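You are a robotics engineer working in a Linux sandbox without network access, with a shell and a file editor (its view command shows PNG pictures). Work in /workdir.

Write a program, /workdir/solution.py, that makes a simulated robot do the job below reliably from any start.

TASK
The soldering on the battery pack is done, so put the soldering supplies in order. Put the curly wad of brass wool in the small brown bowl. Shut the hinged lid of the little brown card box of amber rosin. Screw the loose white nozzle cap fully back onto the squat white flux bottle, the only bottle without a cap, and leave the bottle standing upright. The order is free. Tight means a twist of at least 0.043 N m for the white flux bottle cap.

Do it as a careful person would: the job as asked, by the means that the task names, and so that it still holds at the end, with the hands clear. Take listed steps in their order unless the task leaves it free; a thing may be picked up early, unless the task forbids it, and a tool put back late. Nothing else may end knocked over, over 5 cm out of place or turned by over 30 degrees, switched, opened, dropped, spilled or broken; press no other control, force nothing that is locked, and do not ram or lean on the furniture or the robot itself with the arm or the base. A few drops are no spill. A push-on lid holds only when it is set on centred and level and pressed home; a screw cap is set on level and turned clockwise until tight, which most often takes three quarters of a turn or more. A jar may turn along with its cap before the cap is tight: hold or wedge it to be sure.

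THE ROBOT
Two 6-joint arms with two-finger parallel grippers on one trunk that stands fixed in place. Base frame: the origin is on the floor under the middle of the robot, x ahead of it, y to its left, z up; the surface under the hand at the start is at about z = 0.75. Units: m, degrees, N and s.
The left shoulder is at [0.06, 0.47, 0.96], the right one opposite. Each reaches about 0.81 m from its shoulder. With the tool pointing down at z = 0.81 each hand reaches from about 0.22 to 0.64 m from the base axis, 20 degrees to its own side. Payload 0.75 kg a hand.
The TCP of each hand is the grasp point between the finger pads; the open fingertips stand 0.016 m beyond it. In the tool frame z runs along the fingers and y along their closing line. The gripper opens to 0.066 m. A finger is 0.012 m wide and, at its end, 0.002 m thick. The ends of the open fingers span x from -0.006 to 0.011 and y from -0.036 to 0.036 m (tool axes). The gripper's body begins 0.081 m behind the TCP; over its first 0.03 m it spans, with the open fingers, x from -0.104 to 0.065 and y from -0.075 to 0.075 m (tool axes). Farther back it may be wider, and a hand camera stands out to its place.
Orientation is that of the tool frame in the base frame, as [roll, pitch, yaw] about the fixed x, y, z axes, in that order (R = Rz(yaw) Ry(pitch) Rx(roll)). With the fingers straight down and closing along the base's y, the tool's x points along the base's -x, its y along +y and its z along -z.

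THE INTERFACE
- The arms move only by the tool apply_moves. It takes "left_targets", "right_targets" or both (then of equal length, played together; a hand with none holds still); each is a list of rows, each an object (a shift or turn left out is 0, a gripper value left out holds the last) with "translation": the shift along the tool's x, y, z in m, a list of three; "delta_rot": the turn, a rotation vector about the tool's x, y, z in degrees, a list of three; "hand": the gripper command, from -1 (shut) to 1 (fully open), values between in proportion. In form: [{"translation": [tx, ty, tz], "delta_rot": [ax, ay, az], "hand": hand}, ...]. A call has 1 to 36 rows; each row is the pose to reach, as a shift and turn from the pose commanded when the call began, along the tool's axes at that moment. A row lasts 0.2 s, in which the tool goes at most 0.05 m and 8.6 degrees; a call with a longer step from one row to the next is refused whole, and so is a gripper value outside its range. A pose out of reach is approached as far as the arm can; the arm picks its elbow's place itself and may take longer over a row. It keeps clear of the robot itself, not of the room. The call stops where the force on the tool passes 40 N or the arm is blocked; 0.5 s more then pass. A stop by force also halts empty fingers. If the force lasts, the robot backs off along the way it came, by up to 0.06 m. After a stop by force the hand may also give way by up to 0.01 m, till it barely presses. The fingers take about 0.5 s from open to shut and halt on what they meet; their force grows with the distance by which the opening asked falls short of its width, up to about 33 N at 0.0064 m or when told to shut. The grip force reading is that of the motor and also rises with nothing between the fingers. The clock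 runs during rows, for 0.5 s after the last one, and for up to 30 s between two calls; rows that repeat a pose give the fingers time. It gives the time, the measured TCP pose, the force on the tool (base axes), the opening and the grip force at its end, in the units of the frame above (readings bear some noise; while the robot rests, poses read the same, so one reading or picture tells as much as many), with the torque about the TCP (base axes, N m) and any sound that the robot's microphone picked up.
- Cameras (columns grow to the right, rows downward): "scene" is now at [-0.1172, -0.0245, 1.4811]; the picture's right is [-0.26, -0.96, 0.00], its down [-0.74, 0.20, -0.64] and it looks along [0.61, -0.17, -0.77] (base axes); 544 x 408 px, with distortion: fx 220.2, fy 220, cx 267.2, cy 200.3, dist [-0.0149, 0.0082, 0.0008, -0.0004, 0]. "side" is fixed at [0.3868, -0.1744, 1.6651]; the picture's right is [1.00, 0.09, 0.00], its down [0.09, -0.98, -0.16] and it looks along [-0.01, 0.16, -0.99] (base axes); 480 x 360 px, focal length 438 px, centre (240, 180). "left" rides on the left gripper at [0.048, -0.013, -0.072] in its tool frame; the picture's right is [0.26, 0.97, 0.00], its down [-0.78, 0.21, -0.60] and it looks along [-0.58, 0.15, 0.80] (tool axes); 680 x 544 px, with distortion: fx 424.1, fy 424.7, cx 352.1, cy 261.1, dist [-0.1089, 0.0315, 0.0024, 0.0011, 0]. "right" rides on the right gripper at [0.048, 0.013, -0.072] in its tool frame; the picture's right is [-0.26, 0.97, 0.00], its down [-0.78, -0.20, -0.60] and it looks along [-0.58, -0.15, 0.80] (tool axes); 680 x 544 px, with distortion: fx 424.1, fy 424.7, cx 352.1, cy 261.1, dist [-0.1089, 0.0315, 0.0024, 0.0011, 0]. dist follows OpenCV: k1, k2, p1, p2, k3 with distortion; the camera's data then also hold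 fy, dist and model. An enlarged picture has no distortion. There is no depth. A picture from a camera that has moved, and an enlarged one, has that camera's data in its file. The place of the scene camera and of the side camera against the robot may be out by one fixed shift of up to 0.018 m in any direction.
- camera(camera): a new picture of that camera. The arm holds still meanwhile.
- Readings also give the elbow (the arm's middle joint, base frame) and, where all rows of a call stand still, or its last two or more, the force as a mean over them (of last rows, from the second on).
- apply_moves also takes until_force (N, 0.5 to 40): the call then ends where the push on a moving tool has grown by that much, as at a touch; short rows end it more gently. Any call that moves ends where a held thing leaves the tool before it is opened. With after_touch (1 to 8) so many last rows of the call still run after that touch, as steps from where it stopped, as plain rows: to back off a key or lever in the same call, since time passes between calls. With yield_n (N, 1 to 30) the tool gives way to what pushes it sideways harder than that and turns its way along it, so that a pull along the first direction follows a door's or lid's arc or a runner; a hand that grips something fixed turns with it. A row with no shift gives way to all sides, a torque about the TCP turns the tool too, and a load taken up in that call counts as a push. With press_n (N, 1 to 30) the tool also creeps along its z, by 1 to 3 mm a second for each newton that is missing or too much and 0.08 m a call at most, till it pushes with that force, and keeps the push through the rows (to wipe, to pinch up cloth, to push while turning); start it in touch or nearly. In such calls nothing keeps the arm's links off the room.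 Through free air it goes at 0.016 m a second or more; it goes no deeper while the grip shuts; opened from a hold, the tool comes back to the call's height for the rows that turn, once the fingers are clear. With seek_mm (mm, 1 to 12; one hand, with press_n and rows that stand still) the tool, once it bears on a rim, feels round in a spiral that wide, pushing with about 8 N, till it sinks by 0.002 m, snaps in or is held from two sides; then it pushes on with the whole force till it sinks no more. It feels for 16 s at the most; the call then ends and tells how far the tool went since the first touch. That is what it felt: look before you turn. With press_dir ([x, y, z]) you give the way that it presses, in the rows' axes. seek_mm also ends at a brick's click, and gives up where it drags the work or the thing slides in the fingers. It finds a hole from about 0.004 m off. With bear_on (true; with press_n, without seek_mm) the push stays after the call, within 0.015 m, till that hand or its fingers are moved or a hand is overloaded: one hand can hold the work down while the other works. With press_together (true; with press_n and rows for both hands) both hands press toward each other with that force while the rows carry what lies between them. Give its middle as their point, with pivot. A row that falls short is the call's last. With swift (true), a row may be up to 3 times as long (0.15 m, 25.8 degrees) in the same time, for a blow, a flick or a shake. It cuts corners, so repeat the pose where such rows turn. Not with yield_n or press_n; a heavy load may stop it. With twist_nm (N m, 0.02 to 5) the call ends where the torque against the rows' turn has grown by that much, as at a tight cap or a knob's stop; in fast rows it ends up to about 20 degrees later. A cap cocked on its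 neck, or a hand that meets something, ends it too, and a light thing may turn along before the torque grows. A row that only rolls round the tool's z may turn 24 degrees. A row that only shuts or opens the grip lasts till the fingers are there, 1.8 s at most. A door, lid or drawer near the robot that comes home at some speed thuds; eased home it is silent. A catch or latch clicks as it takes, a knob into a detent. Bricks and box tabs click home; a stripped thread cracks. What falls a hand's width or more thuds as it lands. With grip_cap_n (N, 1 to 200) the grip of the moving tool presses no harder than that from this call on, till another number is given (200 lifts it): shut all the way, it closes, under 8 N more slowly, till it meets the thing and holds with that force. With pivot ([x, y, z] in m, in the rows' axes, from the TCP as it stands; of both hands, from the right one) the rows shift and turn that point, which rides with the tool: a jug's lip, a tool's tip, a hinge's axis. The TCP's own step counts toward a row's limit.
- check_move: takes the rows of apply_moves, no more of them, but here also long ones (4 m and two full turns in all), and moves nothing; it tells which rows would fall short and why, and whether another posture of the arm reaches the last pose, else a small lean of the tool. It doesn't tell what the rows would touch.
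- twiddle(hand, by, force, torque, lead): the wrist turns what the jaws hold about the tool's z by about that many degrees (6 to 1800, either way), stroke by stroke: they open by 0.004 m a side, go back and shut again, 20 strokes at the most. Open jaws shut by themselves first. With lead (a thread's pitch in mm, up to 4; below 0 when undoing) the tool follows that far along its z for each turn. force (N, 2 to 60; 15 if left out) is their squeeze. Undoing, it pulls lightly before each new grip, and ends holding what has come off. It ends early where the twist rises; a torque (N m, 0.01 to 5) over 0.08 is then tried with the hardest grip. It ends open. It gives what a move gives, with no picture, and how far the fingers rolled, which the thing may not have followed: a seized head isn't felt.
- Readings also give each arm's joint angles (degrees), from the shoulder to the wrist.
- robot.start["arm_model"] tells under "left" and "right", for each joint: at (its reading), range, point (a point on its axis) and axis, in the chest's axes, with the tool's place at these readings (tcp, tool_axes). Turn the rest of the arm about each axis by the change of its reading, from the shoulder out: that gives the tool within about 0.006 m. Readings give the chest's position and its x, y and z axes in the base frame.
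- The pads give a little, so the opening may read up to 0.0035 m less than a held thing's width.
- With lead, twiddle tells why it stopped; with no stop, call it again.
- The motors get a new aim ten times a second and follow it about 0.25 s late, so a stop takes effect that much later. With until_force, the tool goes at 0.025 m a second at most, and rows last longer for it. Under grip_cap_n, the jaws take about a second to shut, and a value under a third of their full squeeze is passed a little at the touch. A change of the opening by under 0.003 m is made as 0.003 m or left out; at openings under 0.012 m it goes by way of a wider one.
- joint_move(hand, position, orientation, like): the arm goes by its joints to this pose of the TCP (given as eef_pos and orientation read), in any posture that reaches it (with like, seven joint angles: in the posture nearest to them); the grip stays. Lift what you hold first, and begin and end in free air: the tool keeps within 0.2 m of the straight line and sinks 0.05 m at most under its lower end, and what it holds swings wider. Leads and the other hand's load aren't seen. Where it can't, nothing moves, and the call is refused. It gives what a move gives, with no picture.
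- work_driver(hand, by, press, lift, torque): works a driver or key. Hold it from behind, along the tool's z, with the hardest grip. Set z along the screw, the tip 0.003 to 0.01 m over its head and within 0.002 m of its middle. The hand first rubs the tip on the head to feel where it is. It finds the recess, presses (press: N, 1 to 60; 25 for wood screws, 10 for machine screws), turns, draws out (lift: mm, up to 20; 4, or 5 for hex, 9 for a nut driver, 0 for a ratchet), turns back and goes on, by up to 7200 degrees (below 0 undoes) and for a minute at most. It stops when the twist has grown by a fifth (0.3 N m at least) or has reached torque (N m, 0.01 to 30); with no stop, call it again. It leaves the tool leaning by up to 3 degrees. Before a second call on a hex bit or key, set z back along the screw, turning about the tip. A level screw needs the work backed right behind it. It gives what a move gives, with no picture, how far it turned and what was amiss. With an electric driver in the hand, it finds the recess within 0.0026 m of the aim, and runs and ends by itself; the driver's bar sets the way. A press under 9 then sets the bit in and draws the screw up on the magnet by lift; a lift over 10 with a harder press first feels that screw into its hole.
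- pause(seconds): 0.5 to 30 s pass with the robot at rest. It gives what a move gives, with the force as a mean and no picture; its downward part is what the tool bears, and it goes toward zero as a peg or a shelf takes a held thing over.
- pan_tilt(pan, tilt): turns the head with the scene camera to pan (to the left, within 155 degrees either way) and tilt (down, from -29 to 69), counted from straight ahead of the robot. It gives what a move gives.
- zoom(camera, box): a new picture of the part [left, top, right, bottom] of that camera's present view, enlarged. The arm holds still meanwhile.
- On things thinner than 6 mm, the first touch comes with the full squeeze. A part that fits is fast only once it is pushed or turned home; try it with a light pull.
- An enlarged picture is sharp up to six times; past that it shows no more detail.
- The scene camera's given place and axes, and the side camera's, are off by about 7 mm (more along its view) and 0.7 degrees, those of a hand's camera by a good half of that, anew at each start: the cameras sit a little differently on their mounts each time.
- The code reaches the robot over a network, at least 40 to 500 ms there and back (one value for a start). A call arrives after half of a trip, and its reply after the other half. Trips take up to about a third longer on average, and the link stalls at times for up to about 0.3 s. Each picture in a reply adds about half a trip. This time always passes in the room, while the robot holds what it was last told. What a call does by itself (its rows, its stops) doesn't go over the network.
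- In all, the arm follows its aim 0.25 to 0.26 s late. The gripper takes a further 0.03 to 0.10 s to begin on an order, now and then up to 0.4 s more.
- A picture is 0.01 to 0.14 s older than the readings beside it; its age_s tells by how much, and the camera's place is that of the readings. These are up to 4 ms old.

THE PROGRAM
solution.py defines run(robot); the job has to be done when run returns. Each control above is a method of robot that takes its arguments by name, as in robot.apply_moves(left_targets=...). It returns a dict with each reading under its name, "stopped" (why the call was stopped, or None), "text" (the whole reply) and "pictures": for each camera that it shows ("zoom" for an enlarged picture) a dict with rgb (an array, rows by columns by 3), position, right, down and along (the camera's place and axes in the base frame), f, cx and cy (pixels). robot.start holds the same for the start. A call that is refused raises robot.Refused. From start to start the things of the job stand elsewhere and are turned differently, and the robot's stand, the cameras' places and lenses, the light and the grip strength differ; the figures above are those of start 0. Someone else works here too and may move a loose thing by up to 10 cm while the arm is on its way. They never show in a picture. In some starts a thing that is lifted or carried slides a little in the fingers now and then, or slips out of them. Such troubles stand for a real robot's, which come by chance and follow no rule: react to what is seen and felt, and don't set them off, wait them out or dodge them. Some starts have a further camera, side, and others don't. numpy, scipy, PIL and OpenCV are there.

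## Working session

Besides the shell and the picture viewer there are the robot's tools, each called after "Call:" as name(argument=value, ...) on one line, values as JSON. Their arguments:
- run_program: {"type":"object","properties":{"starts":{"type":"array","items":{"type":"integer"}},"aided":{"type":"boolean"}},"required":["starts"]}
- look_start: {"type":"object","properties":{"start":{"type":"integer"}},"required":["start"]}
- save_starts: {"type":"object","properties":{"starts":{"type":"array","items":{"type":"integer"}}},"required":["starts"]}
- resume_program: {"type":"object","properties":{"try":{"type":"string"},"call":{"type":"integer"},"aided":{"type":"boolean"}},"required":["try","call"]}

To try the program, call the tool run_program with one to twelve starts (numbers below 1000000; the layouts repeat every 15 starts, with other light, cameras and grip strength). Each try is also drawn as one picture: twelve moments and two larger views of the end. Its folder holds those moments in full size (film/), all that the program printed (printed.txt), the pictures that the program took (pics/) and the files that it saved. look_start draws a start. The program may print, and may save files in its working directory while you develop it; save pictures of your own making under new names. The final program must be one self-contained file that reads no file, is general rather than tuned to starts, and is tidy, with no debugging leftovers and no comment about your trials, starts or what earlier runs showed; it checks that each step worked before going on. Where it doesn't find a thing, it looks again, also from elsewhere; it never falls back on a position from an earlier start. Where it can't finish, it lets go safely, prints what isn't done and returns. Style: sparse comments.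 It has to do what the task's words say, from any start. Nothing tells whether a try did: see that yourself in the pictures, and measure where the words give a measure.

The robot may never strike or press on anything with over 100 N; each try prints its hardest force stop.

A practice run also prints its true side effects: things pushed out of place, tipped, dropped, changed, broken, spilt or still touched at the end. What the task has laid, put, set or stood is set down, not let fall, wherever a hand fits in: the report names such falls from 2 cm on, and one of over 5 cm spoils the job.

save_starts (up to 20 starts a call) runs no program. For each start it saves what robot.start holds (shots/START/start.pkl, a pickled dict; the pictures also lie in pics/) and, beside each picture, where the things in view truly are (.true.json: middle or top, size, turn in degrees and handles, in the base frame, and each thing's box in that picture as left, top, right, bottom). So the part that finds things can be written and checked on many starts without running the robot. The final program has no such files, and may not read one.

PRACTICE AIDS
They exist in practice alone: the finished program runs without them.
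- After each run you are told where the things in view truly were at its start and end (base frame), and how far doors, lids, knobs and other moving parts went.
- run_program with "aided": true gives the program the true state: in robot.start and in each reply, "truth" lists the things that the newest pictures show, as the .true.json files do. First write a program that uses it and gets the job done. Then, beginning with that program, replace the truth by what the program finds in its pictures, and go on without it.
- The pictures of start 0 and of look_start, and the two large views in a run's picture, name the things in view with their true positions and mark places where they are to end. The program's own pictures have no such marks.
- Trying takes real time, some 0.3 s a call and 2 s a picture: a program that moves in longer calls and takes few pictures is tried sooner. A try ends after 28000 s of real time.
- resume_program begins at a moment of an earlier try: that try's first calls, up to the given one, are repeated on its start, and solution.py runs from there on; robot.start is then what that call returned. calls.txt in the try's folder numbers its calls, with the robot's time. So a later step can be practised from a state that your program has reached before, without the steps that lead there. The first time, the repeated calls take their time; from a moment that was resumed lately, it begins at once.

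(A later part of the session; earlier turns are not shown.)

```bash
cd /workdir; cat src/a_core.py src/b_arm.py
```

```text
"""Tidy the soldering supplies: wool into the bowl, rosin box shut, flux bottle capped."""
from dataclasses import dataclass
from itertools import product

import cv2
import numpy as np
from scipy.spatial.transform import Rotation

MM = 1e-3
DEG = np.pi / 180
TABLE = 0.75
X, Y, Z = np.eye(3)
JAW = 0.066
TIP = 0.016

# Turned bodies as (radius, height) profiles.
BOTTLE = np.array([(21, 0), (24.6, 3.5), (24.7, 45.4), (19.4, 53.8), (8.1, 57.3), (8.1, 70)]) * MM
CAP = np.array([(10.62, 0), (10.62, 12.8), (4.8, 12.8), (1.55, 35.8)]) * MM
NECK, SEATED, HOME = 0.07, 0.063, 0.059  # heights of the cap's rim on the bottle
# Half the rosin box across and along its hinge, and its height.
BOX = np.array([13.6, 23.4, 14.3]) * MM


class Trouble(Exception):
    """A step did not work out."""


def unit(v):
    v = np.asarray(v, float)
    return v / np.maximum(np.linalg.norm(v, axis=-1, keepdims=True), 1e-12)


def norm(v):
    return np.linalg.norm(v, axis=-1)


def turn(v):
    return cv2.Rodrigues(np.asarray(v, float))[0]


def turn_of(R):
    return Rotation.from_matrix(R).as_rotvec()


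def angle(a, b):
    return np.arccos(np.clip(unit(a) @ unit(b), -1, 1))


def align(a, b):
    """The least rotation that takes direction a to b."""
    return turn(unit(np.cross(a, b) + 1e-9 * Y) * angle(a, b))


def heading(a):
    return np.array([np.cos(a), np.sin(a), 0.0])


def level(p, z=0.0):
    return np.array([p[0], p[1], z])


def sample(img, uv):
    return cv2.remap(img, uv.astype(np.float32), None, cv2.INTER_LINEAR, borderMode=cv2.BORDER_REPLICATE)


def blur(img, sigma):
    return cv2.GaussianBlur(img, (0, 0), sigma)


def grid(half, step):
    k = np.arange(-round(half / step), round(half / step) + 1) * step
    return np.stack(np.meshgrid(k, k, [0]), -1)[:, :, 0]


class View:
    """A picture with its camera; R holds the camera's right, down and along as columns."""

    def __init__(self, pic):
        self.rgb = blur(pic["rgb"].astype(np.float32), 0.7)
        self.white = self.rgb.min(2)
        self.clear = np.ones(self.white.shape, np.uint8)
        self.p = np.array(pic["position"], float)
        self.R = Rotation.from_matrix(np.array([pic["right"], pic["down"], pic["along"]]).T).as_matrix()
        self.K = np.array([[pic["f"], 0, pic["cx"]], [0, pic.get("fy", pic["f"]), pic["cy"]], [0, 0, 1.0]])
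        self.dist = np.array(pic.get("dist", np.zeros(5)), float)

    def project(self, P):
        q = (np.asarray(P) - self.p) @ self.R
        z = np.maximum(q[..., 2], 1e-4)
        x, y = q[..., 0] / z, q[..., 1] / z
        k1, k2, p1, p2 = self.dist[:4]
        r2 = np.minimum(x * x + y * y, 2)
        g = 1 + k1 * r2 + k2 * r2 * r2 + np.clip(2 * p1 * y + 2 * p2 * x, -0.02, 0.02)
        return np.stack([(x * g + p2 * r2) * self.K[0, 0] + self.K[0, 2],
                         (y * g + p1 * r2) * self.K[1, 1] + self.K[1, 2]], -1)

    def rays(self, uv):
        uv = np.asarray(uv, float).reshape(-1, 1, 2)
        n = cv2.undistortPointsIter(uv, self.K, self.dist, None, None, (3, 20, 1e-8))[:, 0]
        return unit(np.c_[n, np.ones(len(n))]) @ self.R.T

    def on_plane(self, uv, z):
        d = self.rays(uv)
        return self.p + d * ((z - self.p[2]) / np.minimum(d[:, 2:], -1e-3))

    def pixel(self, P):
        """The size of one pixel at P."""
        return norm(P - self.p) / self.K[0, 0]

    def pick(self, img, uv):
        h, w = self.white.shape
        return img[np.clip(uv[..., 1] + 0.5, 0, h - 1).astype(int), np.clip(uv[..., 0] + 0.5, 0, w - 1).astype(int)]

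    def from_above(self, centre, radius, z):
        """The plane at height z in 1 mm cells: their places, colours and whether they are seen."""
        P = grid(radius, MM) + level(centre, z)
        uv = self.project(P)
        return P, sample(self.rgb, uv), self.sees(uv)

    def cover(self, P):
        """The pixels behind the convex hull of some points."""
        hull = cv2.convexHull(np.round(self.project(P)).astype(np.int32))
        return cv2.fillConvexPoly(np.zeros_like(self.clear), hull, 1)

    def hide(self, P):
        self.clear &= 1 - cv2.dilate(self.cover(P), np.ones((7, 7), np.uint8))

    def sees(self, uv):
        h, w = self.white.shape
        return (uv > 2).all(-1) & (uv < (w - 3, h - 3)).all(-1) & (self.pick(self.clear, uv) > 0)


def misses(profile, eye, rays):
    """Which rays from the eye pass a turned body by, in the body's frame."""
    slope = rays[:, :2] / np.where(abs(rays[:, 2:]) < 1e-6, 1e-6, rays[:, 2:])
    free = np.ones(len(rays), bool)
    for (r0, z0), (r1, z1) in zip(profile, profile[1:]):
        if z1 > z0:
            a, b, dr = eye[:2] + slope * (z0 - eye[2]), slope * (z1 - z0), r1 - r0
            nearest = np.clip((r0 * dr - (a * b).sum(1)) / np.maximum((b * b).sum(1) - dr * dr, 1e-14), 0, 1)
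            free &= (norm(a) > r0) & (norm(a + b) > r1) & (norm(a + b * nearest[:, None]) > r0 + dr * nearest)
    return free


def outline(profile, p, R, eye, step):
    """Points and outward normals of a turned body's silhouette."""
    e = (eye - p) @ R
    facing = np.arctan2(e[1], e[0])
    P, T = [], []
    for r, z in profile:
        a = facing + np.linspace(0, 2 * np.pi, max(8, int(2 * np.pi * r / step)), endpoint=False)
        P.append(np.c_[r * np.cos(a), r * np.sin(a), z + 0 * a])
        T.append(np.c_[-np.sin(a), np.cos(a), 0 * a])
    for (r0, z0), (r1, z1) in zip(profile, profile[1:]):
        k = (r0 + (r1 - r0) * (e[2] - z0) / max(z1 - z0, 1e-9)) / max(norm(e[:2]), 1e-9)
        if abs(k) < 1:
            for a in (facing + np.arccos(k), facing - np.arccos(k)):
                A, B = r0 * heading(a) + z0 * Z, r1 * heading(a) + z1 * Z
                n = max(1, int(norm(np.cross(B - A, unit(A - e))) / step))
                P.append(A + (np.arange(n)[:, None] + 0.5) / n * (B - A))
                T.append(np.tile(B - A, (n, 1)))
    P = np.vstack(P)
    N = unit(np.cross(np.vstack(T), P - e))
    ahead, behind = misses(profile, e, P + 5e-5 * N - e), misses(profile, e, P - 5e-5 * N - e)
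    N[behind] *= -1
    return P[ahead ^ behind] @ R.T + p, N[ahead ^ behind] @ R.T


def find_edges(view, img, P, N, reach, contrast, either):
    """How many pixels out along N the image steps down (or either way), and where it does so clearly."""
    uv = view.project(P)
    n = unit(view.project(P + 1e-4 * N) - uv)
    s = np.arange(-reach - 3, reach + 3.01, 0.5)
    line = uv[:, None] + s[:, None] * n[:, None]
    val, seen = sample(img, line), view.sees(line)
    drop = np.atleast_3d(val[:, :-4] - val[:, 4:])
    drop = (abs(drop) if either else drop).max(2) * seen[:, :-4] * seen[:, 4:]
    s, i, near = s[2:-2], np.arange(len(P)), np.arange(-3, 4)
    k = np.argmax((drop * np.exp(-0.5 * (s / reach) ** 2))[:, 3:-3], 1) + 3
    peak = drop[i, k]
    w = np.maximum(drop[i[:, None], k[:, None] + near] - 0.4 * peak[:, None], 0) + 1e-9
    return s[k] + 0.5 * (w @ near) / w.sum(1), peak > contrast


@dataclass
class Fit:
    p: np.ndarray
    R: np.ndarray
    support: float = 0.0
    shown: float = 0.0
    count: int = 0
    cov: np.ndarray = None

    @property
    def axis(self):
        return self.R[:, 2]

    @property
    def score(self):
        return self.support * min(1, self.shown / 0.5)


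def fit_edges(model, p0, R0, sigma, reach, axes=np.eye(3), either=0, contrast=9):
    """Fit a pose so that the edges which model(p, R) lists lie on those of the pictures.

    sigma is the expected error of the first guess: shifts along, then turns about, the given axes.
    Edges are bright inside; once the search is no wider than either, dark ones count as well.
    """
    S = np.kron(np.eye(2), axes) / np.asarray(sigma)
    prior = S @ S.T
    p, R = np.array(p0, float), R0
    for r in np.round(np.r_[np.geomspace(reach, 2.5, 6), 2.5]):
        J, off, found, seen = [], [], [], []
        for view, img, P, N in model(p, R):
            o, ok = find_edges(view, img, P, N, r, contrast, r <= either)
            uv = view.project(P)
            gain = norm(view.project(P + 1e-4 * N) - uv) / 1e-4
            J.append(np.c_[N, np.cross(P - p, N)] * gain[:, None])
            off.append(o)
            found.append(ok)
            seen.append(view.sees(uv))
        J, off, found, seen = map(np.concatenate, (J, off, found, seen))
        x, d = np.r_[p - p0, turn_of(R @ R0.T)], np.zeros(6)
        for spread in (r / 2, r / 3, r / 4, r / 5):
            w = found / (1 + ((off - J @ d) / spread) ** 2) / (r / 3) ** 2
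            info = J.T @ (J * w[:, None]) + prior
            d = np.linalg.solve(info, J.T @ (w * off) - prior @ x)
        p, R = p + d[:3], turn(d[3:]) @ R
    good = found & seen & (abs(off - J @ d) < 0.8)
    return Fit(p, R, good.sum() / max(seen.sum(), 1), seen.mean(), seen.sum(), np.linalg.inv(info))


def fit_body(view, profile, p, R, sigma, reach=8, axes=np.eye(3), either=3):
    step = max(0.5 * MM, 2 * view.pixel(p))
    return fit_edges(lambda a, B: [(view, view.white, *outline(profile, a, B, view.p, step))],
                     p, R, sigma, reach, axes, either)


class Arm:
    """One arm, steered in joint space to make up for its friction and its joints' offsets."""

    # A joint rests while its aim is within DRAG of its angle plus SAG; it lands within SCATTER.
    SAG = np.array([0, -1.65, -0.4, 0, -0.1, 0]) * DEG
    DRAG = np.array([0.17, 1.27, 0.58, 0.2, 0.33, 0.2]) * DEG
    STIFFNESS = np.array([40, 178, 170, 50, 25, 10])
    SCATTER = np.array([0.05, 0.15, 0.2, 0.15, 0.2, 0.15]) * DEG

    def __init__(self, robot, side):
        self.robot, self.side = robot, side
        start = robot.start
        model = start["arm_model"][side]
        self.used = [i for i, a in enumerate(model["axis"]) if any(a)]
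        self.zero = np.radians(model["at"])[self.used]
        self.limits = np.radians(model["range"])[self.used]
        self.points = np.array(model["point"])[self.used] + start["chest position"]
        self.axes = unit(np.array(model["axis"])[self.used])
        self.shoulder = self.points[1]
        self.home = self.read_pose(start)
        self.offset = np.zeros(7)  # six joints, then the height of the stand
        self.mount = None
        self.read(start)
        shift = np.c_[self.forward(self.q)[2][:3], np.zeros(3)] / (4 * MM)
        self.doubt = np.linalg.inv(np.diag(np.r_[np.r_[2, 1.5, 2, 4, 3, 4] * DEG, 3 * MM] ** -2) + shift.T @ shift)
        self.aim = self.q.copy()
        self.adrift = True
        self.taught = False

    def read_pose(self, reply):
        return (np.array(reply[self.side + "_eef_pos"]),
                Rotation.from_euler("xyz", reply[self.side + "_orientation"], degrees=True).as_matrix())

    def read(self, reply):
        self.reply = reply
        self.width = reply[self.side + "_grip_width"]
        q = np.radians(reply[self.side + "_joint angles"])[self.used]
        p, R = self.read_pose(reply)
        a, B, J = self.forward(q)
        w = np.r_[[5.0] * 3, [1.0] * 3]
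        J, e = J * w[:, None], np.r_[p - a, turn_of(R @ B.T)] * w
        self.q = q + np.linalg.solve(J.T @ J + 0.01 * np.eye(6), J.T @ e)

    def forward(self, q):
        R, t, axes, points = np.eye(3), np.zeros(3), [], []
        for a, c, d in zip(self.axes, self.points, q - self.zero):
            axes.append(R @ a)
            points.append(R @ c + t)
            R = R @ turn(a * d)
            t = points[-1] - R @ c
        p = R @ self.home[0] + t
        return p, R @ self.home[1], np.vstack([np.cross(axes, p - np.array(points)).T, np.array(axes).T])

    def pose(self, q=None):
        p, R, _ = self.forward((self.q if q is None else q) + self.offset[:6])
        return p + self.offset[6] * Z, R

    def solve(self, p, R, q=None):
        """The joint readings at which the tool truly has this pose, or None."""
        q = (self.q if q is None else q) + self.offset[:6]
        for _ in range(25):
            a, B, J = self.forward(q)
            e = np.r_[p - self.offset[6] * Z - a, turn_of(R @ B.T)]
            if abs(e).max() < 2e-5:
                return q - self.offset[:6]
            d = np.linalg.solve(J.T @ J + 1e-5 * np.eye(6), J.T @ e)
            q = q + d / max(1, abs(d).max() / 0.4)
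        return None

    def posture(self, p, R):
        """Like solve, but from afar: elbow up, wrist bent forward."""
        u = self.outward(p - 0.2 * R[:, 2])
        q = np.r_[np.arctan2(u[1], u[0]), np.radians([35, 80, 0, 50, 0])]
        B = self.pose(q)[1]
        q[5] = turn_of(B.T @ align(R[:, 2], B[:, 2]) @ R)[2]
        q = self.solve(p, R, q)
        if q is not None and q[4] + self.offset[4] < 0:
            q = self.solve(p, R, q + (0, 0, 0, np.pi, -2 * (q[4] + self.offset[4]), np.pi))
        if q is None:
            raise Trouble("a pose is out of reach")
        return (q + np.pi) % (2 * np.pi) - np.pi

    def outward(self, p):
        return unit(level(p - self.shoulder))

    def facing(self, p, tilt=0, swing=0, roll=0):
        """Fingers down over p, leaning outward by tilt degrees, the camera on the near side at no roll."""
        u = turn(swing * DEG * Z) @ self.outward(p)
        side = np.cross(Z, u)
        return turn(-tilt * DEG * side) @ np.column_stack([-u, side, -Z]) @ turn(roll * DEG * Z)

    def play(self, aims, width=None, **options):
        """Send joint aims as rows of tool poses."""
        steps, last = [], self.aim
        for q in aims:
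            (a, A), (b, B) = self.forward(last)[:2], self.forward(q)[:2]
            n = int(max(norm(b - a) / 0.04, max(norm(turn_of(B @ A.T)), *abs(q - last)) / (8 * DEG))) + 1
            steps += [last + (q - last) * k / n for k in range(1, n + 1)]
            last = q
        for i in range(0, len(steps), 21):
            a, A, _ = self.forward(self.aim)
            rows = []
            for q in steps[i:i + 21]:
                b, B, _ = self.forward(q)
                rows.append({"translation": ((b - a) @ A).tolist(), "delta_rot": (turn_of(A.T @ B) / DEG).tolist()})
                if width is not None:
                    rows[-1]["hand"] = float(np.clip(2 * width / JAW - 1, -1, 1))
            reply = self.robot.apply_moves(**{self.side + "_targets": rows}, **options)
            self.read(reply)
            self.aim = q
            if reply["stopped"] or "out of reach" in reply["text"]:
                self.aim, self.adrift = self.q.copy(), True
                return reply["stopped"] or "out of reach"
        return None

    def lead(self, step):
        return self.SAG + self.DRAG * np.tanh(step / (0.05 * DEG))

    def bearing(self, force):
        """The leads with which the tool presses down with that force."""
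        return self.lead(np.eye(6)[1]) - self.forward(self.q)[2][2] * force / self.STIFFNESS

    def track(self, path, **options):
        """Follow a joint path, each aim leading its joint by what friction asks."""
        return self.play(path + self.lead(np.diff([self.q, *path], axis=0)), **options)

    def line(self, poses, step, q=None):
        q = self.q if q is None else q
        (a, A), path = self.pose(q), []
        for b, B in poses:
            spin = turn_of(B @ A.T)
            n = int(max(norm(b - a), norm(spin) * 0.15) / step) + 1
            for k in range(1, n + 1):
                q = self.solve(a + (b - a) * k / n, turn(spin * k / n) @ A, q)
                if q is None:
                    raise Trouble("the way is out of reach")
                path.append(q)
            a, A = b, B
        return path

    def move(self, *poses, step=0.015, **options):
        return self.track(self.line(poses, step), **options)

    def settle(self, p, R, tolerance=1.0 * MM, tries=8):
        """Nudge as few joints as will do until the fingertips are where this pose has them."""
        weight = np.r_[1, 1, 0.4, np.r_[0.3, 0.3, 0.1] * MM / DEG]
        extra = np.zeros(6)
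        for left in range(tries, -1, -1):
            a, A = self.pose()
            miss = np.r_[p + TIP * R[:, 2] - a - TIP * A[:, 2], turn_of(R @ A.T)] * weight
            if norm(miss) < tolerance or not left:
                return norm(miss)
            J = self.forward(self.q + self.offset[:6])[2]
            J[:3] += np.cross(J[3:].T, TIP * A[:, 2]).T
            J *= weight[:, None]
            options = []
            for used in list(product((0, 1), repeat=6))[1:]:
                step = np.linalg.lstsq(J * used, miss, rcond=None)[0]
                options.append((norm(miss - J @ step) ** 2 + 0.5 * ((J * used * self.SCATTER) ** 2).sum(), step))
            step = min(options, key=lambda o: o[0])[1]
            goal, moving = self.q + step, abs(step) > 1e-6
            self.play([goal + self.lead(step) + extra])
            extra += 0.4 * moving * np.clip(goal - self.q, -0.3 * DEG, 0.3 * DEG)

    def jump(self, q):
        """Go to a posture through free air; this also pins down the aim that rows count from."""
        p, R, _ = self.forward(q)
        like = np.zeros(7)
        like[self.used] = q / DEG
        reply = self.robot.joint_move(hand=self.side, position=p.tolist(), like=like.tolist(),
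                                      orientation=Rotation.from_matrix(R).as_euler("xyz", degrees=True).tolist())
        self.read(reply)
        self.adrift = bool(reply["stopped"])
        self.aim = self.q.copy() if self.adrift else q

    def grip(self, width, force=200):
        self.play([self.q + self.SAG])
        return self.play([self.aim], width=width, grip_cap_n=force)

    def look(self):
        view = View(self.robot.camera(camera=self.side)["pictures"][self.side])
        if self.mount:
            view.p, view.R = self.mount
            for hull in finger_hulls(self.width):
                view.hide(hull)
            self.place(view)
        return view

    def place(self, view):
        p, R = self.pose()
        view.p, view.R = p + R @ self.mount[0], R @ self.mount[1]

    def find_mount(self):
        """Find where the camera sits on the hand from the fingers' outline at two openings."""
        shots = []
        for width in (0.036, JAW):
            self.grip(width)
            view = self.look()
            shots.append((view, self.width))
        p, R = self.read_pose(self.reply)
        eye, axes = (view.p - p) @ R, R.T @ view.R
        for view, _ in shots:
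            view.p, view.R = eye, axes

        def model(a, B):
            return [(v, -v.white, *finger_edges(w, a, B, eye)) for v, w in shots]

        fit = fit_edges(model, np.zeros(3), np.eye(3), [5 * MM] * 3 + [0.1 * DEG] * 3, 60)
        fit = fit_edges(model, fit.p, fit.R, [5 * MM] * 3 + [0.5 * DEG] * 3, 12)
        if fit.score > 0.7:
            self.mount = ((eye - fit.p) @ fit.R, fit.R.T @ axes)
        return fit

    def learn(self, fit):
        """Correct the joint offsets so that a thing standing on the table comes out upright on it."""
        p, _, J = self.forward(self.q + self.offset[:6])
        H = np.c_[np.vstack([J[2] + np.cross(J[3:].T, fit.p - p)[:, 2], J[3], J[4]]), X]
        miss = np.r_[TABLE - fit.p[2], np.cross(fit.axis, Z)[:2]]
        noise = fit.cov[2:5, 2:5] + np.diag([0.6 * MM, 0.2 * DEG, 0.2 * DEG]) ** 2
        self.doubt += np.diag(np.r_[0, 0.03, 0.05, 0.1, 0.1, 0.1, 0.02] * DEG) ** 2
        gain = self.doubt @ H.T @ np.linalg.inv(H @ self.doubt @ H.T + noise)
        self.offset += gain @ miss
        self.doubt -= gain @ H @ self.doubt
        self.taught = True


def finger_edges(width, p, R, eye):
    """Points and outward normals on the straight edges that outline both fingers."""
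    edges = [((-2.2, 0.2, 14.2), (-18.7, 4.8, -30.8), -X, 30),
             ((0.1, 0, 16), (6.6, 0, 16), -Y, 8),
             ((8.5, 2.6, 14.7), (12.9, 12.3, -7.4), X + Z, 30)]
    P, N = [], []
    for flip in ((1, 1, 1), (1, -1, 1)):
        for a, b, out, count in edges:
            a, b = (R @ ((np.array(c) * MM + width / 2 * Y) * flip) + p for c in (a, b))
            n = unit(np.cross(b - a, a - eye))
            P.append(np.linspace(a, b, count))
            N.append(np.tile(n * np.sign(n @ R @ (out * flip)), (count, 1)))
    return np.vstack(P), np.vstack(N)


def hand_points(width):
    """Points over the outside of the fingers, then over the camera and the gripper's body."""
    edges = [((-2, 0, 16), (-20, 5, -34)), ((8, 0, 16), (19, 5, -34)), ((-2, 2.2, 16), (-18, 24, -34)),
             ((8, 2.2, 16), (19, 24, -34)), ((3, 2.2, 16), (0, 24, -34)), ((-18, 39, -35), (20, 39, -35))]
    finger = np.vstack([np.linspace(a, b, 8) for a, b in edges]) * MM + width / 2 * Y
    body = [*product((30, 48, 65), (-5, 13, 31), (-58,)), *product((-20, 20), range(-75, 76, 25), (-81,)),
            *product(range(-114, -30, 20), (-26, 0, 26), (-90,))]
    return np.vstack([finger, finger * (1, -1, 1)]), np.array(body) * MM


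def finger_hulls(width):
    blade = [(-1.7, 0, 16), (8.4, 0, 16), (8.4, 2.2, 16), (-24.4, 6.2, -46), (18.6, 24, -34), (-18.4, 24, -34),
             (-32.4, 8.5, -68), (23.6, 8, -50), (1.6, 24, -60)]
    root = [(x, y, z) for x in (-18.4, 20.1) for y, z in ((20, -30), (32, -31), (39, -37), (40, -50), (20, -55))]
    return [(np.array(part) * MM + width / 2 * Y) * flip for part in (blade, root)
            for flip in ((1, 1, 1), (1, -1, 1))]
```

```bash
cd /workdir; cat src/c_find.py src/d_job.py
```

```text
def spot_body(view, profile, centre, radius, R=np.eye(3), count=4):
    """The likeliest places near centre for a turned body, with their contrast."""
    size = profile[:, 0].max()
    step, cell = size / 4, 0.04
    fine, found = grid(cell / 2, step).reshape(-1, 3), []
    for c in centre + grid(radius, cell).reshape(-1, 3):
        if norm(c - centre) > radius + cell / 2 or not view.sees(view.project(c + fine + size * Z)).any():
            continue
        P, N = outline(profile, c, R, view.p, size / 3.5)
        inner, outer = (view.project(P + side * 0.7 * step * N + fine[:, None]) for side in (-1, 1))
        a, b = view.pick(view.white, inner), view.pick(view.white, outer)
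        seen = view.sees(inner) & view.sees(outer)
        step_down = np.clip((a - b) / (0.4 * a + 15), -0.5, 1) * np.clip((a - 50) / 50, 0, 1)
        score = (step_down * seen).sum(1) / np.maximum(seen.sum(1), 0.6 * len(P) + 1)
        found.append((score.max(), c + fine[score.argmax()]))
    return [f for f in sorted(found, key=lambda f: -f[0])[:count] if f[0] > 0.25]


def find_standing(view, profile, centre, radius, loose=1.0):
    sigma = np.r_[0.02, 0.02, loose * MM, loose * 0.6 * DEG, loose * 0.6 * DEG, 0.01]
    fits = [fit_body(view, profile, p, np.eye(3), sigma, np.clip(profile[1, 0] / 3 / view.pixel(p), 4, 25))
            for _, p in spot_body(view, profile, level(centre, TABLE), radius)]
    best = max(fits, key=lambda f: f.score, default=None)
    return best if best and best.score > 0.7 else None




def lid_point(opening, along, clear=0.0):
    """A point at a distance from the hinge and clear of the lid's outer face, in the box's frame."""
    c, s = np.cos(opening), np.sin(opening)
    return np.array([BOX[0] - along * c + clear * s, 0, BOX[2] + along * s + clear * c])


def box_edges(opening, p, R, eye, step):
    """Points and normals on the edges of the rosin box that the eye sees; the hinge is on its +x side."""
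    e = (eye - p) @ R
    hinge, brim, half = lid_point(0, 0), lid_point(opening, 2 * BOX[0]), BOX[1] * Y
    top = [BOX * (x, y, 1) for x, y in ((1, 1), (-1, 1), (-1, -1), (1, -1))]
    faces = [np.cross(top[i] - top[i - 1], Z) @ (e - top[i]) > 0 for i in range(4)]
    edges = [(top[i - 1], top[i]) for i in range(4)]
    edges += [(level(top[i - 1]), level(top[i])) for i in range(4) if faces[i]]
    edges += [(level(top[i - 1]), top[i - 1]) for i in range(4) if faces[i] != faces[i - 1]]
    if opening:
        edges += [(hinge + half, brim + half), (hinge - half, brim - half), (brim + half, brim - half)]
    P, N = [], []
    for a, b in edges:
        across = np.cross(b - a, unit(a - e))
        n = max(1, int(norm(across) / step))
        P.append(a + (np.arange(n)[:, None] + 0.5) / n * (b - a))
        N.append(np.tile(unit(across), (n, 1)))
    P, N = np.vstack(P), np.vstack(N)
    out = lid_point(opening, 0, 1) - hinge
    rays = unit(e - P)
    depth = (hinge - P) @ out / (rays @ out + 1e-9)
    hit = P + rays * depth[:, None] - (hinge + brim) / 2
    shown = (depth < MM) | (abs(hit[:, 1]) > BOX[1]) | (norm(hit[:, ::2]) > BOX[0])
    return P[shown] @ R.T + p, N[shown] @ R.T


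def fit_box(view, centre, yaws, openings, radius):
    """The pose of the box that suits the picture best, of these headings and lid angles."""
    step = max(1.5 * MM, 1.2 * view.pixel(centre))
    soft = np.sqrt(blur(view.rgb, 0.3 * step / view.pixel(centre)) + 10)
    shifts = grid(radius, step).reshape(-1, 1, 3)
    guesses = []
    for yaw, opening in product(yaws, openings):
        P, N = box_edges(opening, centre, turn(yaw * Z), view.p, 5 * MM)
        a, b = (view.project(P + shifts + side * 0.7 * step * N) for side in (-1, 1))
        seen = view.sees(a) & view.sees(b)
        score = ((np.minimum(abs(view.pick(soft, a) - view.pick(soft, b)).max(2), 1.5) - 0.6) * seen).sum(1)
        guesses.append((score.max(), centre + shifts[score.argmax(), 0], turn(yaw * Z), opening))

    def refine(p, R, opening):
        def model(a, B):
            return [(view, view.rgb, *box_edges(opening, a, B, view.p, 1.5 * MM))]
        sigma = [0.005, 0.005, 1.5 * MM, 0.01, 0.01, 0.2]
        return fit_edges(model, p, R, sigma, max(3, 1.5 * step / view.pixel(p)), either=np.inf)

    fits = [refine(*guess[1:]) for guess in sorted(guesses, key=lambda g: -g[0])[:6]]
    return max(fits, key=lambda fit: (fit.support - 0.5) * fit.count)


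def patches(mask, trim):
    count, labels = cv2.connectedComponents(cv2.morphologyEx(
        mask.astype(np.uint8), cv2.MORPH_OPEN, cv2.getStructuringElement(cv2.MORPH_ELLIPSE, (trim, trim))))
    return [labels == k for k in range(1, count)]


def amber(rgb):
    r, g, b = cv2.split(blur(rgb, 1))
    return (r > 110) & (g > 0.45 * r) & (g < 0.93 * r) & (b < 0.55 * g) | (r > 235) & (b < 0.75 * g)


def lid_shown(view, p, R, opening):
    """The card-coloured area, less the rest, that a lid at this angle would cover beside the box."""
    def cover(*section):
        return view.cover(np.array([a + side * BOX[1] * Y for a in section for side in (-1, 1)]) @ R.T + p)

    brim, flap = lid_point(opening, 2 * BOX[0]), lid_point(opening, 2 * BOX[0], -0.007)
    lid = cover(lid_point(0, 0), brim) | cover(brim, flap)
    body = cover(*(BOX * (x, 0, z) for x in (-1, 1) for z in (0, 1)))
    r, g, b = view.rgb[lid & view.clear > body].T
    return (2.0 * ((g > 0.55 * r) & (g < 0.92 * r) & (b < 0.82 * g)) - 1).sum() * view.pixel(p) ** 2


def find_open_box(view, centre, radius):
    P, rgb, seen = view.from_above(centre, radius + 0.03, TABLE + BOX[2])
    found = []
    for patch in patches(amber(rgb) & seen, 9):
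        middle, sides, degrees = cv2.minAreaRect(P[patch][:, :2].astype(np.float32))
        if 0.025 < max(sides) < 0.07:
            body = fit_box(view, level(middle, TABLE), np.radians(degrees + np.r_[-7, 0, 7, 83, 90, 97]), [0], 0.015)
            lids = [(lid_shown(view, body.p, R, opening), np.arctan2(R[1, 0], R[0, 0]), opening)
                    for R in (body.R, body.R @ turn(np.pi * Z)) for opening in np.radians(np.arange(70, 141, 10))]
            area, yaw, opening = max(lids)
            if area > 120 * MM ** 2:
                found.append(fit_box(view, level(body.p, TABLE), [yaw], [opening], 0.006))
    return max((fit for fit in found if fit.score > 0.6), key=lambda fit: fit.score, default=None)


def find_bowl(view, centre, radius):
    """The middle of a ring of the bowl's size that is red-brown within and not without."""
    P, rgb, seen = view.from_above(centre, radius + 0.06, TABLE + 0.027)
    r, g, b = cv2.split(blur(rgb, 1))
    red = (r - g) / (r + g + 20)
    brown = np.clip((red - np.percentile(red, 35)) / 0.1, 0, 1) * (red < 0.36) * (g - b < 1.1 * (r - g)) * seen
    distance = norm(grid(0.055, MM))
    shares = []
    for near, far in ((0.036, 0.045), (0.046, 0.055)):
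        ring = (distance > near) & (distance < far)
        total, shown = (cv2.filter2D(a.astype(np.float32), -1, ring / ring.sum()) for a in (brown, seen))
        shares.append(total / np.maximum(shown, 0.5))
    score = (shares[0] - shares[1]) * (norm(P - level(centre, TABLE + 0.027)) < radius)
    return level(P.reshape(-1, 3)[score.argmax()], TABLE) if score.max() > 0.45 else None


def find_wool(view, centre, radius, z=TABLE + 0.008):
    """The points that the wool covers: a patch of its size, both yellow and finely curled."""
    P, rgb, seen = view.from_above(centre, radius + 0.045, z)
    if seen.mean() < 0.02:
        return None
    grey, soft = rgb.mean(2), blur(rgb, 1.5)
    curl = blur(np.minimum(abs(grey - cv2.medianBlur(grey, 5)) / (blur(grey, 3) + 10), 0.3), 2.5)
    yellow = (soft[..., 1] - soft[..., 2] - 0.5 * abs(soft[..., 0] - 1.1 * soft[..., 1])) / (soft.mean(2) + 10)
    brass = np.sqrt(curl * np.clip(yellow - np.median(yellow[seen]), 0, 0.17)) * seen
    peak = blur(brass, 5).max()
    rim = cv2.dilate(1 - seen.astype(np.uint8), np.ones((5, 5))) > 0
    found = []
    for share in (0.62, 0.72, 0.82):
        for patch in patches(brass > max(share * peak, 0.03), 7):
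            reach = cv2.minEnclosingCircle(P[patch][:, :2].astype(np.float32))[1]
            if 850 < patch.sum() < 2900 and 0.026 < reach < 0.048 and (patch & rim).sum() < 25:
                found.append((np.percentile(brass[patch], 80) * (1 - share / 3), P[patch]))
    return max(found, key=lambda f: f[0], default=(0, None))[1]


def free_room(view, centre, radius):
    """Places on the table, and how far each is from anything that lies there."""
    P, rgb, seen = view.from_above(centre, radius, TABLE)
    plain = blur(np.log(cv2.medianBlur(rgb.astype(np.uint8), 7) + 15.0), 1.5)
    slope = np.hypot(*np.gradient(plain, axis=(0, 1))).max(2)
    return P, cv2.distanceTransform((seen & (slope < 0.06)).astype(np.uint8), cv2.DIST_L2, 5) * MM


PAD = np.array([1.2, 0, 12.5]) * MM
# What the hand keeps off, as upright cylinders (radius, height).
BULK = {"bottle": [(0.025, 0.055), (0.009, 0.07)], "cap": [(0.011, 0.014), (0.004, 0.036)],
        "bowl": [(0.046, 0.027)], "wool": [(0.035, 0.017)], "box": [(0.033, 0.042)]}
# Profile, height of the grip, opening before it.
BODIES = {"bottle": (BOTTLE, 0.036, JAW), "cap": (CAP, 0.007, 0.04)}


def short_of(value, bad, good):
    return max(0.0, (good - value) / (good - bad)) ** 2 + 20 * (value < bad)


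class Job:
    def __init__(self, robot):
        self.robot = robot
        self.arm = Arm(robot, "right")
        self.at = {}

    def prepare(self):
        left, aside = Arm(self.robot, "left"), np.array([0.27, 0.27, 1.1])
        left.jump(left.posture(aside, left.facing(aside)))
        for waist in (8, 20, -4, 32):
            self.arm.jump(np.radians([waist, 40, 45, 0, 25, 0]))
            self.arm.find_mount()
            if self.arm.mount:
                return
        raise Trouble("the hand camera does not show the fingers")

    def gap(self, P, skip=()):
        gaps = [np.hypot(np.maximum(norm((P - p)[..., :2]) - r, 0), np.maximum(P[..., 2] - p[2] - h, 0)).min()
                for name, p in self.at.items() if name not in skip for r, h in BULK[name]]
        return min(gaps, default=1.0)

    def strain(self, poses, width, skip=()):
        """How badly a chain of tool poses suits the arm and the things that stand about."""
        arm = self.arm
        if max(norm(p - 0.2 * R[:, 2] - arm.shoulder) for p, R in poses) > 0.6:
            return np.inf
        try:
            q = arm.posture(*poses[0])
            path = np.array([q, *arm.line(poses[1:], 0.04, q)])
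        except Trouble:
            return np.inf
        poses = [arm.pose(q) for q in path]
        fingers, body = (np.vstack([P @ R.T + p for p, R in poses]) for P in hand_points(width))
        return (short_of(path[:, 2].min() / DEG, 32, 58) + short_of(path[:, 4].min() / DEG, 12, 28)
                + short_of(np.minimum(path - arm.limits[:, 0], arm.limits[:, 1] - path).min() / DEG, 5, 15)
                + short_of(self.gap(np.vstack([fingers, body]), skip), 0.003, 0.02)
                + short_of(body[:, 2].min() - TABLE, 0.015, 0.05))

    def best(self, options, width, skip=()):
        """The easiest of some (cost, poses) options."""
        least, choice = 20.0, None
        for cost, poses in sorted(options, key=lambda o: o[0]):
            if cost < least:
                cost += self.strain(poses, width, skip)
                if cost < least:
                    least, choice = cost, poses
        if choice is None:
            raise Trouble("no free way to it")
        dbg('best', least, self.arm.posture(*choice[0]) / DEG)
        return choice

    def go(self, *poses, **options):
        stop = self.arm.move(*poses, **options)
        if stop:
            raise Trouble("the arm stopped: " + stop)

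    def raised(self, p, R):
        rise = max(0.0, TABLE + 0.12 - (np.vstack(hand_points(JAW)) @ R.T + p)[:, 2].min())
        return p + rise * (Z - 0.2 * self.arm.outward(p)), R

    def travel(self, p, R, width=None):
        """Go to a pose over the top of everything."""
        arm = self.arm
        self.go(self.raised(*arm.pose()), step=0.02)
        if arm.adrift:
            a, A = arm.pose()
            arm.jump(arm.posture(*self.raised(a + 0.04 * Z - 0.02 * arm.outward(a), A)))
        q = arm.posture(*self.raised(p, R))
        across = np.linspace(arm.q, q, int(abs((q - arm.q) * (2, 2, 1.5, 1, 1, 1)).max() / (7 * DEG)) + 2)[1:]
        stop = arm.track([*across, *arm.line([(p, R)], 0.02, q)], width=width)
        if stop:
            raise Trouble("the arm stopped: " + stop)

    def watch(self, c, distance):
        """Put the hand camera where it looks at c."""
        eye, options = self.arm.mount[0], []
        for tilt, back in product(range(0, 60, 10), (0, 0.05, 0.1)):
            R = self.arm.facing(c, tilt)
            p = c - R @ (eye + unit(np.array([0.008, 0, TIP]) - eye) * (distance + back))
            options.append((tilt / 100 + back * 5, [(p, R)]))
        self.travel(*self.best(options, JAW)[0], width=JAW)

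    def sight(self, name, radius=0.03):
        """Look for the bottle or the cap near where it was seen last, and note where it stands."""
        arm, profile = self.arm, BODIES[name][0]
        view = arm.look()
        fit = find_standing(view, profile, self.at[name], radius, 2 if arm.taught else 6)
        if fit:
            arm.learn(fit_body(view, profile, fit.p, fit.R, [0.03] * 3 + [0.2, 0.2, 0.01], 5))
            seen = (fit.p - view.p) @ view.R
            arm.place(view)
            fit = fit_body(view, profile, level(view.p + view.R @ seen, TABLE), np.eye(3),
                           [0.02, 0.02, MM, 0.01, 0.01, 0.01], 8)
            dbg('sight', name, fit.p / MM, (fit.p - self.at[name]) / MM, fit.score, fit.shown, T(name))
            self.at[name] = level(fit.p, TABLE)
        return fit

    def take(self, name, goal=None):
        """Grip the bottle or the cap so that it can be carried to goal, or else with the tool upright."""
        arm = self.arm
        profile, height, width = BODIES[name]
        back = profile[-1, 1] - height + 0.02
        for _ in range(6):
            p, options = self.at[name], []
            if goal is None:
                for roll in range(-150, 151, 15):
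                    R = arm.facing(p, roll=roll)
                    g = p + height * Z - R @ PAD
                    options.append((abs(abs(roll) - 90) / 300, [(g - back * R[:, 2], R), (g, R)]))
            else:
                for tilt, swing, roll in product(range(0, 61, 6), range(-60, 61, 15), (0, 180)):
                    R, B = arm.facing(p, tilt, swing, roll), arm.facing(goal, tilt, 1.3 * swing, roll)
                    g, h = p + height * Z - R @ PAD, goal + height * Z - B @ PAD
                    options.append((tilt / 80 + abs(swing) / 300 + roll / 600, [(g - back * R[:, 2], R), (g, R), (h, B)]))
            way = self.best(options, width, [name])
            R = way[0][1]
            reach = height * Z - R @ (PAD * (goal is not None, 1, 1))
            self.travel(*way[0], width=width)
            for rise, slack in ((0.004, 0.015), (0, 0.005), (None, 0.003)):
                was = self.at[name]
                if not (self.sight(name) or self.sight(name, 0.13)):
                    raise Trouble(f"the {name} is not where it was")
                if norm(self.at[name] - was) > slack:
                    break
                if rise:
                    self.go((self.at[name] + reach - 0.7 * back * R[:, 2], R), (self.at[name] + reach + rise * Z, R), step=0.008)
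                elif rise == 0:
                    dbg('arrive', (arm.pose()[0] - self.at[name] - reach) / MM)
                    arm.settle(self.at[name] + reach, R, MM if name == "cap" else 2 * MM)
                    dbg('settled', (arm.pose()[0] - self.at[name] - reach) / MM)
            else:
                arm.grip(0, 14)
                if abs(arm.width - 2 * profile[1, 0]) > 0.005:
                    raise Trouble(f"the grip missed the {name}")
                a, A = arm.pose()
                self.hold = Fit((self.at[name] - a) @ A * (1, 0, 1), A.T)
                return way[-1][1]
        raise Trouble(f"the {name} does not stay put")

    def check_hold(self, name, view):
        """See how the thing sits in the fingers now."""
        a, A = self.arm.pose()
        for reach in (4, 12, 30):
            fit = fit_body(view, BODIES[name][0], a + A @ self.hold.p, A @ self.hold.R,
                           np.r_[0.2 * MM, 0.05 * MM, 0.2 * MM, 0.003, 0.008, 0.001] * reach, reach, A, reach)
            if fit.score > 0.65:
                break
        dbg('hold', (fit.p - a) @ A / MM, fit.axis @ A / DEG, fit.score, T(name))
        if fit.score < 0.5:
            raise Trouble(f"the {name} has slipped")
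        self.hold = Fit((fit.p - a) @ A, A.T @ fit.R)
        return fit

    def holding_at(self, p, R):
        """The tool pose near R that has the held thing upright with its foot at p."""
        R = align(R @ self.hold.axis, Z) @ R
        return p - R @ self.hold.p, R

    def bring(self, name, goal):
        arm = self.arm
        R = self.take(name, goal)
        a, A = arm.pose()
        p, profile = self.at[name], BODIES[name][0]
        lift = (0.015 if self.gap(np.linspace(p, goal, 30), [name]) > profile[1, 0] + 0.008 else 0.05) * Z
        self.go((a + lift, A), step=0.008)
        self.go(self.holding_at(goal + lift, R), self.holding_at(goal + 0.012 * Z, R))
        dbg('carried', (arm.pose()[0] - self.holding_at(goal + 0.012 * Z, R)[0]) / MM)
        self.check_hold(name, arm.look())
        self.go(self.holding_at(goal - 0.002 * Z, R), step=0.004)
        st(arm, 'down')
        a, A = arm.pose()
        self.at[name] = level(a + A @ self.hold.p, TABLE)
        arm.grip(BODIES[name][2])
        self.go((a + profile[-1, 1] * unit(Z - 2 * A[:, 2]), A), step=0.01)
        if not self.sight(name):
            raise Trouble(f"the {name} does not stand where it was put")
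```

```bash
cd /workdir; cat dev/build.sh dev/x_common.py dev/state.sh dev/e5.py dev/e7.py dev/e8.py dev/show.py dev/t4.py dev/lib.py
```

```text
#!/bin/bash
# usage: build.sh parts...   (dev build with logger)
cat "$@" dev/logger.py > solution.py && python3 -m py_compile solution.py

_N={'bottle':'white flux bottle','cap':'white flux bottle cap','wool':'brass wool wad','bowl':'brown scrap bowl','box':'rosin box','lid':'rosin box lid'}
def T(n): 
    t=_REC.truth.get(_N.get(n,n))
    return t and [t[k] for k in ('centre','yaw','tilt','now') if k in t]
def st(arm,tag):
    r=arm.reply;s=arm.side
    dbg(tag,'p',arm.pose()[0]/MM,'q5',arm.q[5]/DEG,'lead',(arm.aim-arm.q)/DEG,'F',r[s+'_ft_force'],'Mz',r[s+'_moment'][2],'w',str(r[s+'_grip_width']),r[s+'_gripper_force'],r['stopped'] or '',
        *[l for l in r['text'].split('\n') if not l.startswith(('t:','left_','right_','chest','head','right joints'))])
def save(job):
    _pickle.dump(({k:v for k,v in job.arm.__dict__.items() if k not in('robot','reply')},{k:(v.__dict__ if isinstance(v,Fit) else v) for k,v in job.__dict__.items() if k not in('robot','arm')}),open(f'state{len(_REC.log)-1}.pkl','wb'));dbg('saved')
def restore(robot):
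    import base64
    a,j=_pickle.loads(base64.b64decode(_STATE));job=Job.__new__(Job);job.arm=Arm.__new__(Arm);job.arm.__dict__.update(a);job.robot=job.arm.robot=robot
    job.__dict__.update({k:(Fit(**v) if isinstance(v,dict) and 'support' in v else v) for k,v in j.items()});job.arm.read(robot.start if 'right_eef_pos' in robot.start else robot.pause(seconds=.5));return job
def ss(arm):
    r=arm.reply
    dbg(int(arm.q[5]/DEG),arm.pose()[0]/MM,'ld',(arm.aim-arm.q)[[1,2,5]]/DEG,'Fz',r['right_ft_force'][2],'Mz',r['right_moment'][2],T('cap'),T('bottle'),*[l for l in r['text'].split('\n') if not l.startswith(('t:','left_','right_','chest','head','right joints'))])
#!/bin/bash
echo "_STATE='$(base64 -w0 $1)'" > dev/state.py
def run(robot):
    job=Job(robot);arm=job.arm;job.prepare()
    for n in('bottle','wool','bowl'):job.at[n]=level(T(n)[0],TABLE)
    job.at['box']=level(T('lid')[0],TABLE)-.015*X
    job.watch(job.at['bottle']-.04*Y,.28);job.sight('bottle',.1);job.at['cap']=job.at['bottle'];job.sight('cap',.16)
    job.bring('bottle',np.array([.42,-.105,.75]))
    job.bring('cap',np.array([.49,-.17,.75]))
    save(job);job.take("cap");arm.grip(0);st(arm,'hard');a,A=arm.pose()
    job.go((a+.02*Z,A),step=.008);job.check_hold('cap',arm.look())
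    b=job.at["bottle"];save(job)
    R=arm.facing(b,roll=-160);job.travel(*job.holding_at(b+.085*Z,R));job.sight('bottle');dbg(T('cap'));st(arm,'over')
    save(job)
    b=job.at['bottle'];p,R=job.holding_at(b+.072*Z,R)
    job.go((p+.001*Z,R),step=.003);dbg('arrive',(arm.pose()[0]-p)/MM)
    dbg(arm.settle(p,R,.6*MM)/MM,(arm.pose()[0]-p)/MM);save(job)
    for k in range(3):
        job.go((p-(k+1)*.004*Z,R),step=.002);dbg('err',(arm.pose()[0]-p)/MM,T('cap'),T('bottle'));st(arm,'press');save(job)
    arm.look()
def run(robot):
    job=restore(robot);arm=job.arm
    for s,F in enumerate((8,14,28)):
        q0=arm.q.copy()
        st_=(80,32,64)[s]
        for k in range(320//st_):
            q=q0+arm.bearing(F);q[5]=q0[5]+(k+1)*st_*DEG
            if k==0:arm.play(np.linspace(arm.aim,q0+arm.bearing(F),4)[1:])
            arm.play([q]);ss(arm)
        arm.look()
        arm.grip(.034);ss(arm);q=arm.q+arm.SAG;q[5]=-160*DEG;arm.play([q]);ss(arm);arm.look()
        if s<2:arm.grip(0);ss(arm)
def run(robot):
    job=Job(robot);arm=job.arm;job.prepare()
    for n in('bottle','wool','bowl'):job.at[n]=level(T(n)[0],TABLE)
    c=job.at['box']=level(T('lid')[0],TABLE)-.019*X
    job.watch(np.array([.5,-.1,.75]),.36);arm.look()
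    job.watch(job.at['bottle']-.04*Y,.25);job.sight('bottle',.1);job.at['cap']=job.at['bottle'];job.sight('cap',.16)
    job.watch(job.at['bowl'],.22);arm.look()
    job.watch(job.at['wool'],.22);arm.look()
    job.watch(c,.22);v=arm.look();f,o=fit_box(v,c,[0],[110*DEG],.02);dbg(f.p/MM,f.score)
    w=.022;options=[]
    way=[np.array([.033,0,.06]),np.array([.033,0,.033])]+[lid_point(a*DEG,.02,.002*(a<80)) for a in(90,70,50,30,15,0)]
    for tilt,swing,roll in product(range(10,56,5),range(0,61,10),(180,170,-170,160,-160)):
        R=arm.facing(c,tilt,swing,roll);s=np.sign(R[:,1]@f.R[:,0]);tip=np.array([.003,s*w/2,TIP])
        options.append((tilt/80+(angle(s*R[:,1],f.R[:,0])/(20*DEG))**2,[(f.p+f.R@a-R@tip,R) for a in way]))
    P=job.best(options,w,['box']);R=P[0][1];dbg(R)
    s=np.sign(R[:,1]@f.R[:,0]);tip=np.array([.003,s*w/2,TIP])
    job.travel(P[0][0]-.03*X+.02*Z,R,width=JAW);v=arm.look();f,o=fit_box(v,f.p,[0],[110*DEG],.01);dbg(f.p/MM,f.score)
    job.box=f;job.R=R;job.tip=tip;arm.grip(w);save(job)
    for a in way:
        job.go((f.p+f.R@a-R@tip,R),step=.004);p,A=arm.pose();st(arm,'lid');arm.look();dbg((p+A@tip-f.p)@f.R/MM,T('lid'),T('box'))
    q=arm.q.copy()
    for F in(2,5,9,14):
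        arm.play([q+arm.bearing(F)]*2);p,A=arm.pose();st(arm,'press');dbg((p+A@tip-f.p)@f.R/MM,T('lid'),T('box'))
    job.go((p+.06*Z,A),step=.006);arm.grip(JAW);arm.look();dbg(T('lid'),T('box'))
    job.watch(c,.22);arm.look();save(job)
exec(open('dev/lib.py').read())
L=load(sys.argv[1]);ids=[int(a) for a in sys.argv[4:]] or None
ims,ii=pics(L,ids);cv2.imwrite('view/a.png',mont(ims,int(sys.argv[2]),float(sys.argv[3]),ii))
exec(open('dev/lib.py').read())
L=load('015');V=[(f'15_{i}',L[i][2]['pictures']['right']) for i in(12,19,22,25,29)]
for s in(2,5,8,9):
    S=pickle.load(open(f'shots/{s}/start.pkl','rb'));V.append((s,S['pictures']['right']))
for r in('003_start1','003_start7','003_start3'):V.append((r,load(r)[4][2]['pictures']['zoom']))
ims=[];c=np.array([.5,-.1,.75])
for n,p in V:
    v=View(p);im=p['rgb'][...,::-1].copy();t=[time.time()]
    def dr(P,col):
        for u in v.project(P):cv2.circle(im,tuple((u+.5).astype(int).tolist()),0,col,-1)
    P,room=free_room(v,c,.25);dr(P[::4,::4][room[::4,::4]>.03],(255,0,0));t.append(time.time())
    w=find_wool(v,c,.25);t.append(time.time());o=[]
    if w is not None:dr(w[::3],(0,0,255));o.append(('wool',len(w),cv2.minEnclosingCircle(w[:,:2].astype(np.float32))[1]//MM))
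    b=find_open_box(v,c,.25);t.append(time.time())
    if b:dr(box_edges(110*DEG,b.p,b.R,v.p,MM)[0],(0,255,0));o.append(('box',round(b.score,2),int(turn_of(b.R)[2]/DEG),int(lid_shown(v,b.p,b.R,110*DEG)/MM**2)))
    b=find_bowl(v,c,.25);t.append(time.time())
    if b is not None:o.append(('bowl',b/MM))
    for k,pr in(('bottle',BOTTLE),('cap',CAP)):
        f=find_standing(v,pr,c,.25,6);t.append(time.time())
        if f:dr(outline(pr,f.p,f.R,v.p,MM)[0],(255,255,0));o.append((k,round(f.score,2),int(f.p[2]/MM)))
    print(n,*[' '.join(map(str,a)) for a in o],np.diff(t),sep=' | ');ims.append(im)
cv2.imwrite('view/a.png',mont(ims,4,.66,[n for n,p in V]))
import pickle,sys,time,glob
sys.path.insert(0,'dev')
from mont import mont
for _f in sorted(glob.glob('src/*.py')): exec(compile(open(_f).read(),_f,'exec'))
np.set_printoptions(precision=2,suppress=True,linewidth=200)
def load(n=None):
    d=sorted(glob.glob(f'runs/*{n or ""}*'))[-1];return pickle.load(open(d+'/log.pkl','rb'))
class Fake:
    def __init__(s,L):s.start=L[0][2]
def pics(L,ids=None):
    o=[(i,list(r['pictures'].values())[0]['rgb'][...,::-1]) for i,(n,kw,r) in enumerate(L) if n in('camera','zoom') and 'pictures' in r and (ids is None or i in ids)]
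    return [a[1] for a in o],[a[0] for a in o]
```

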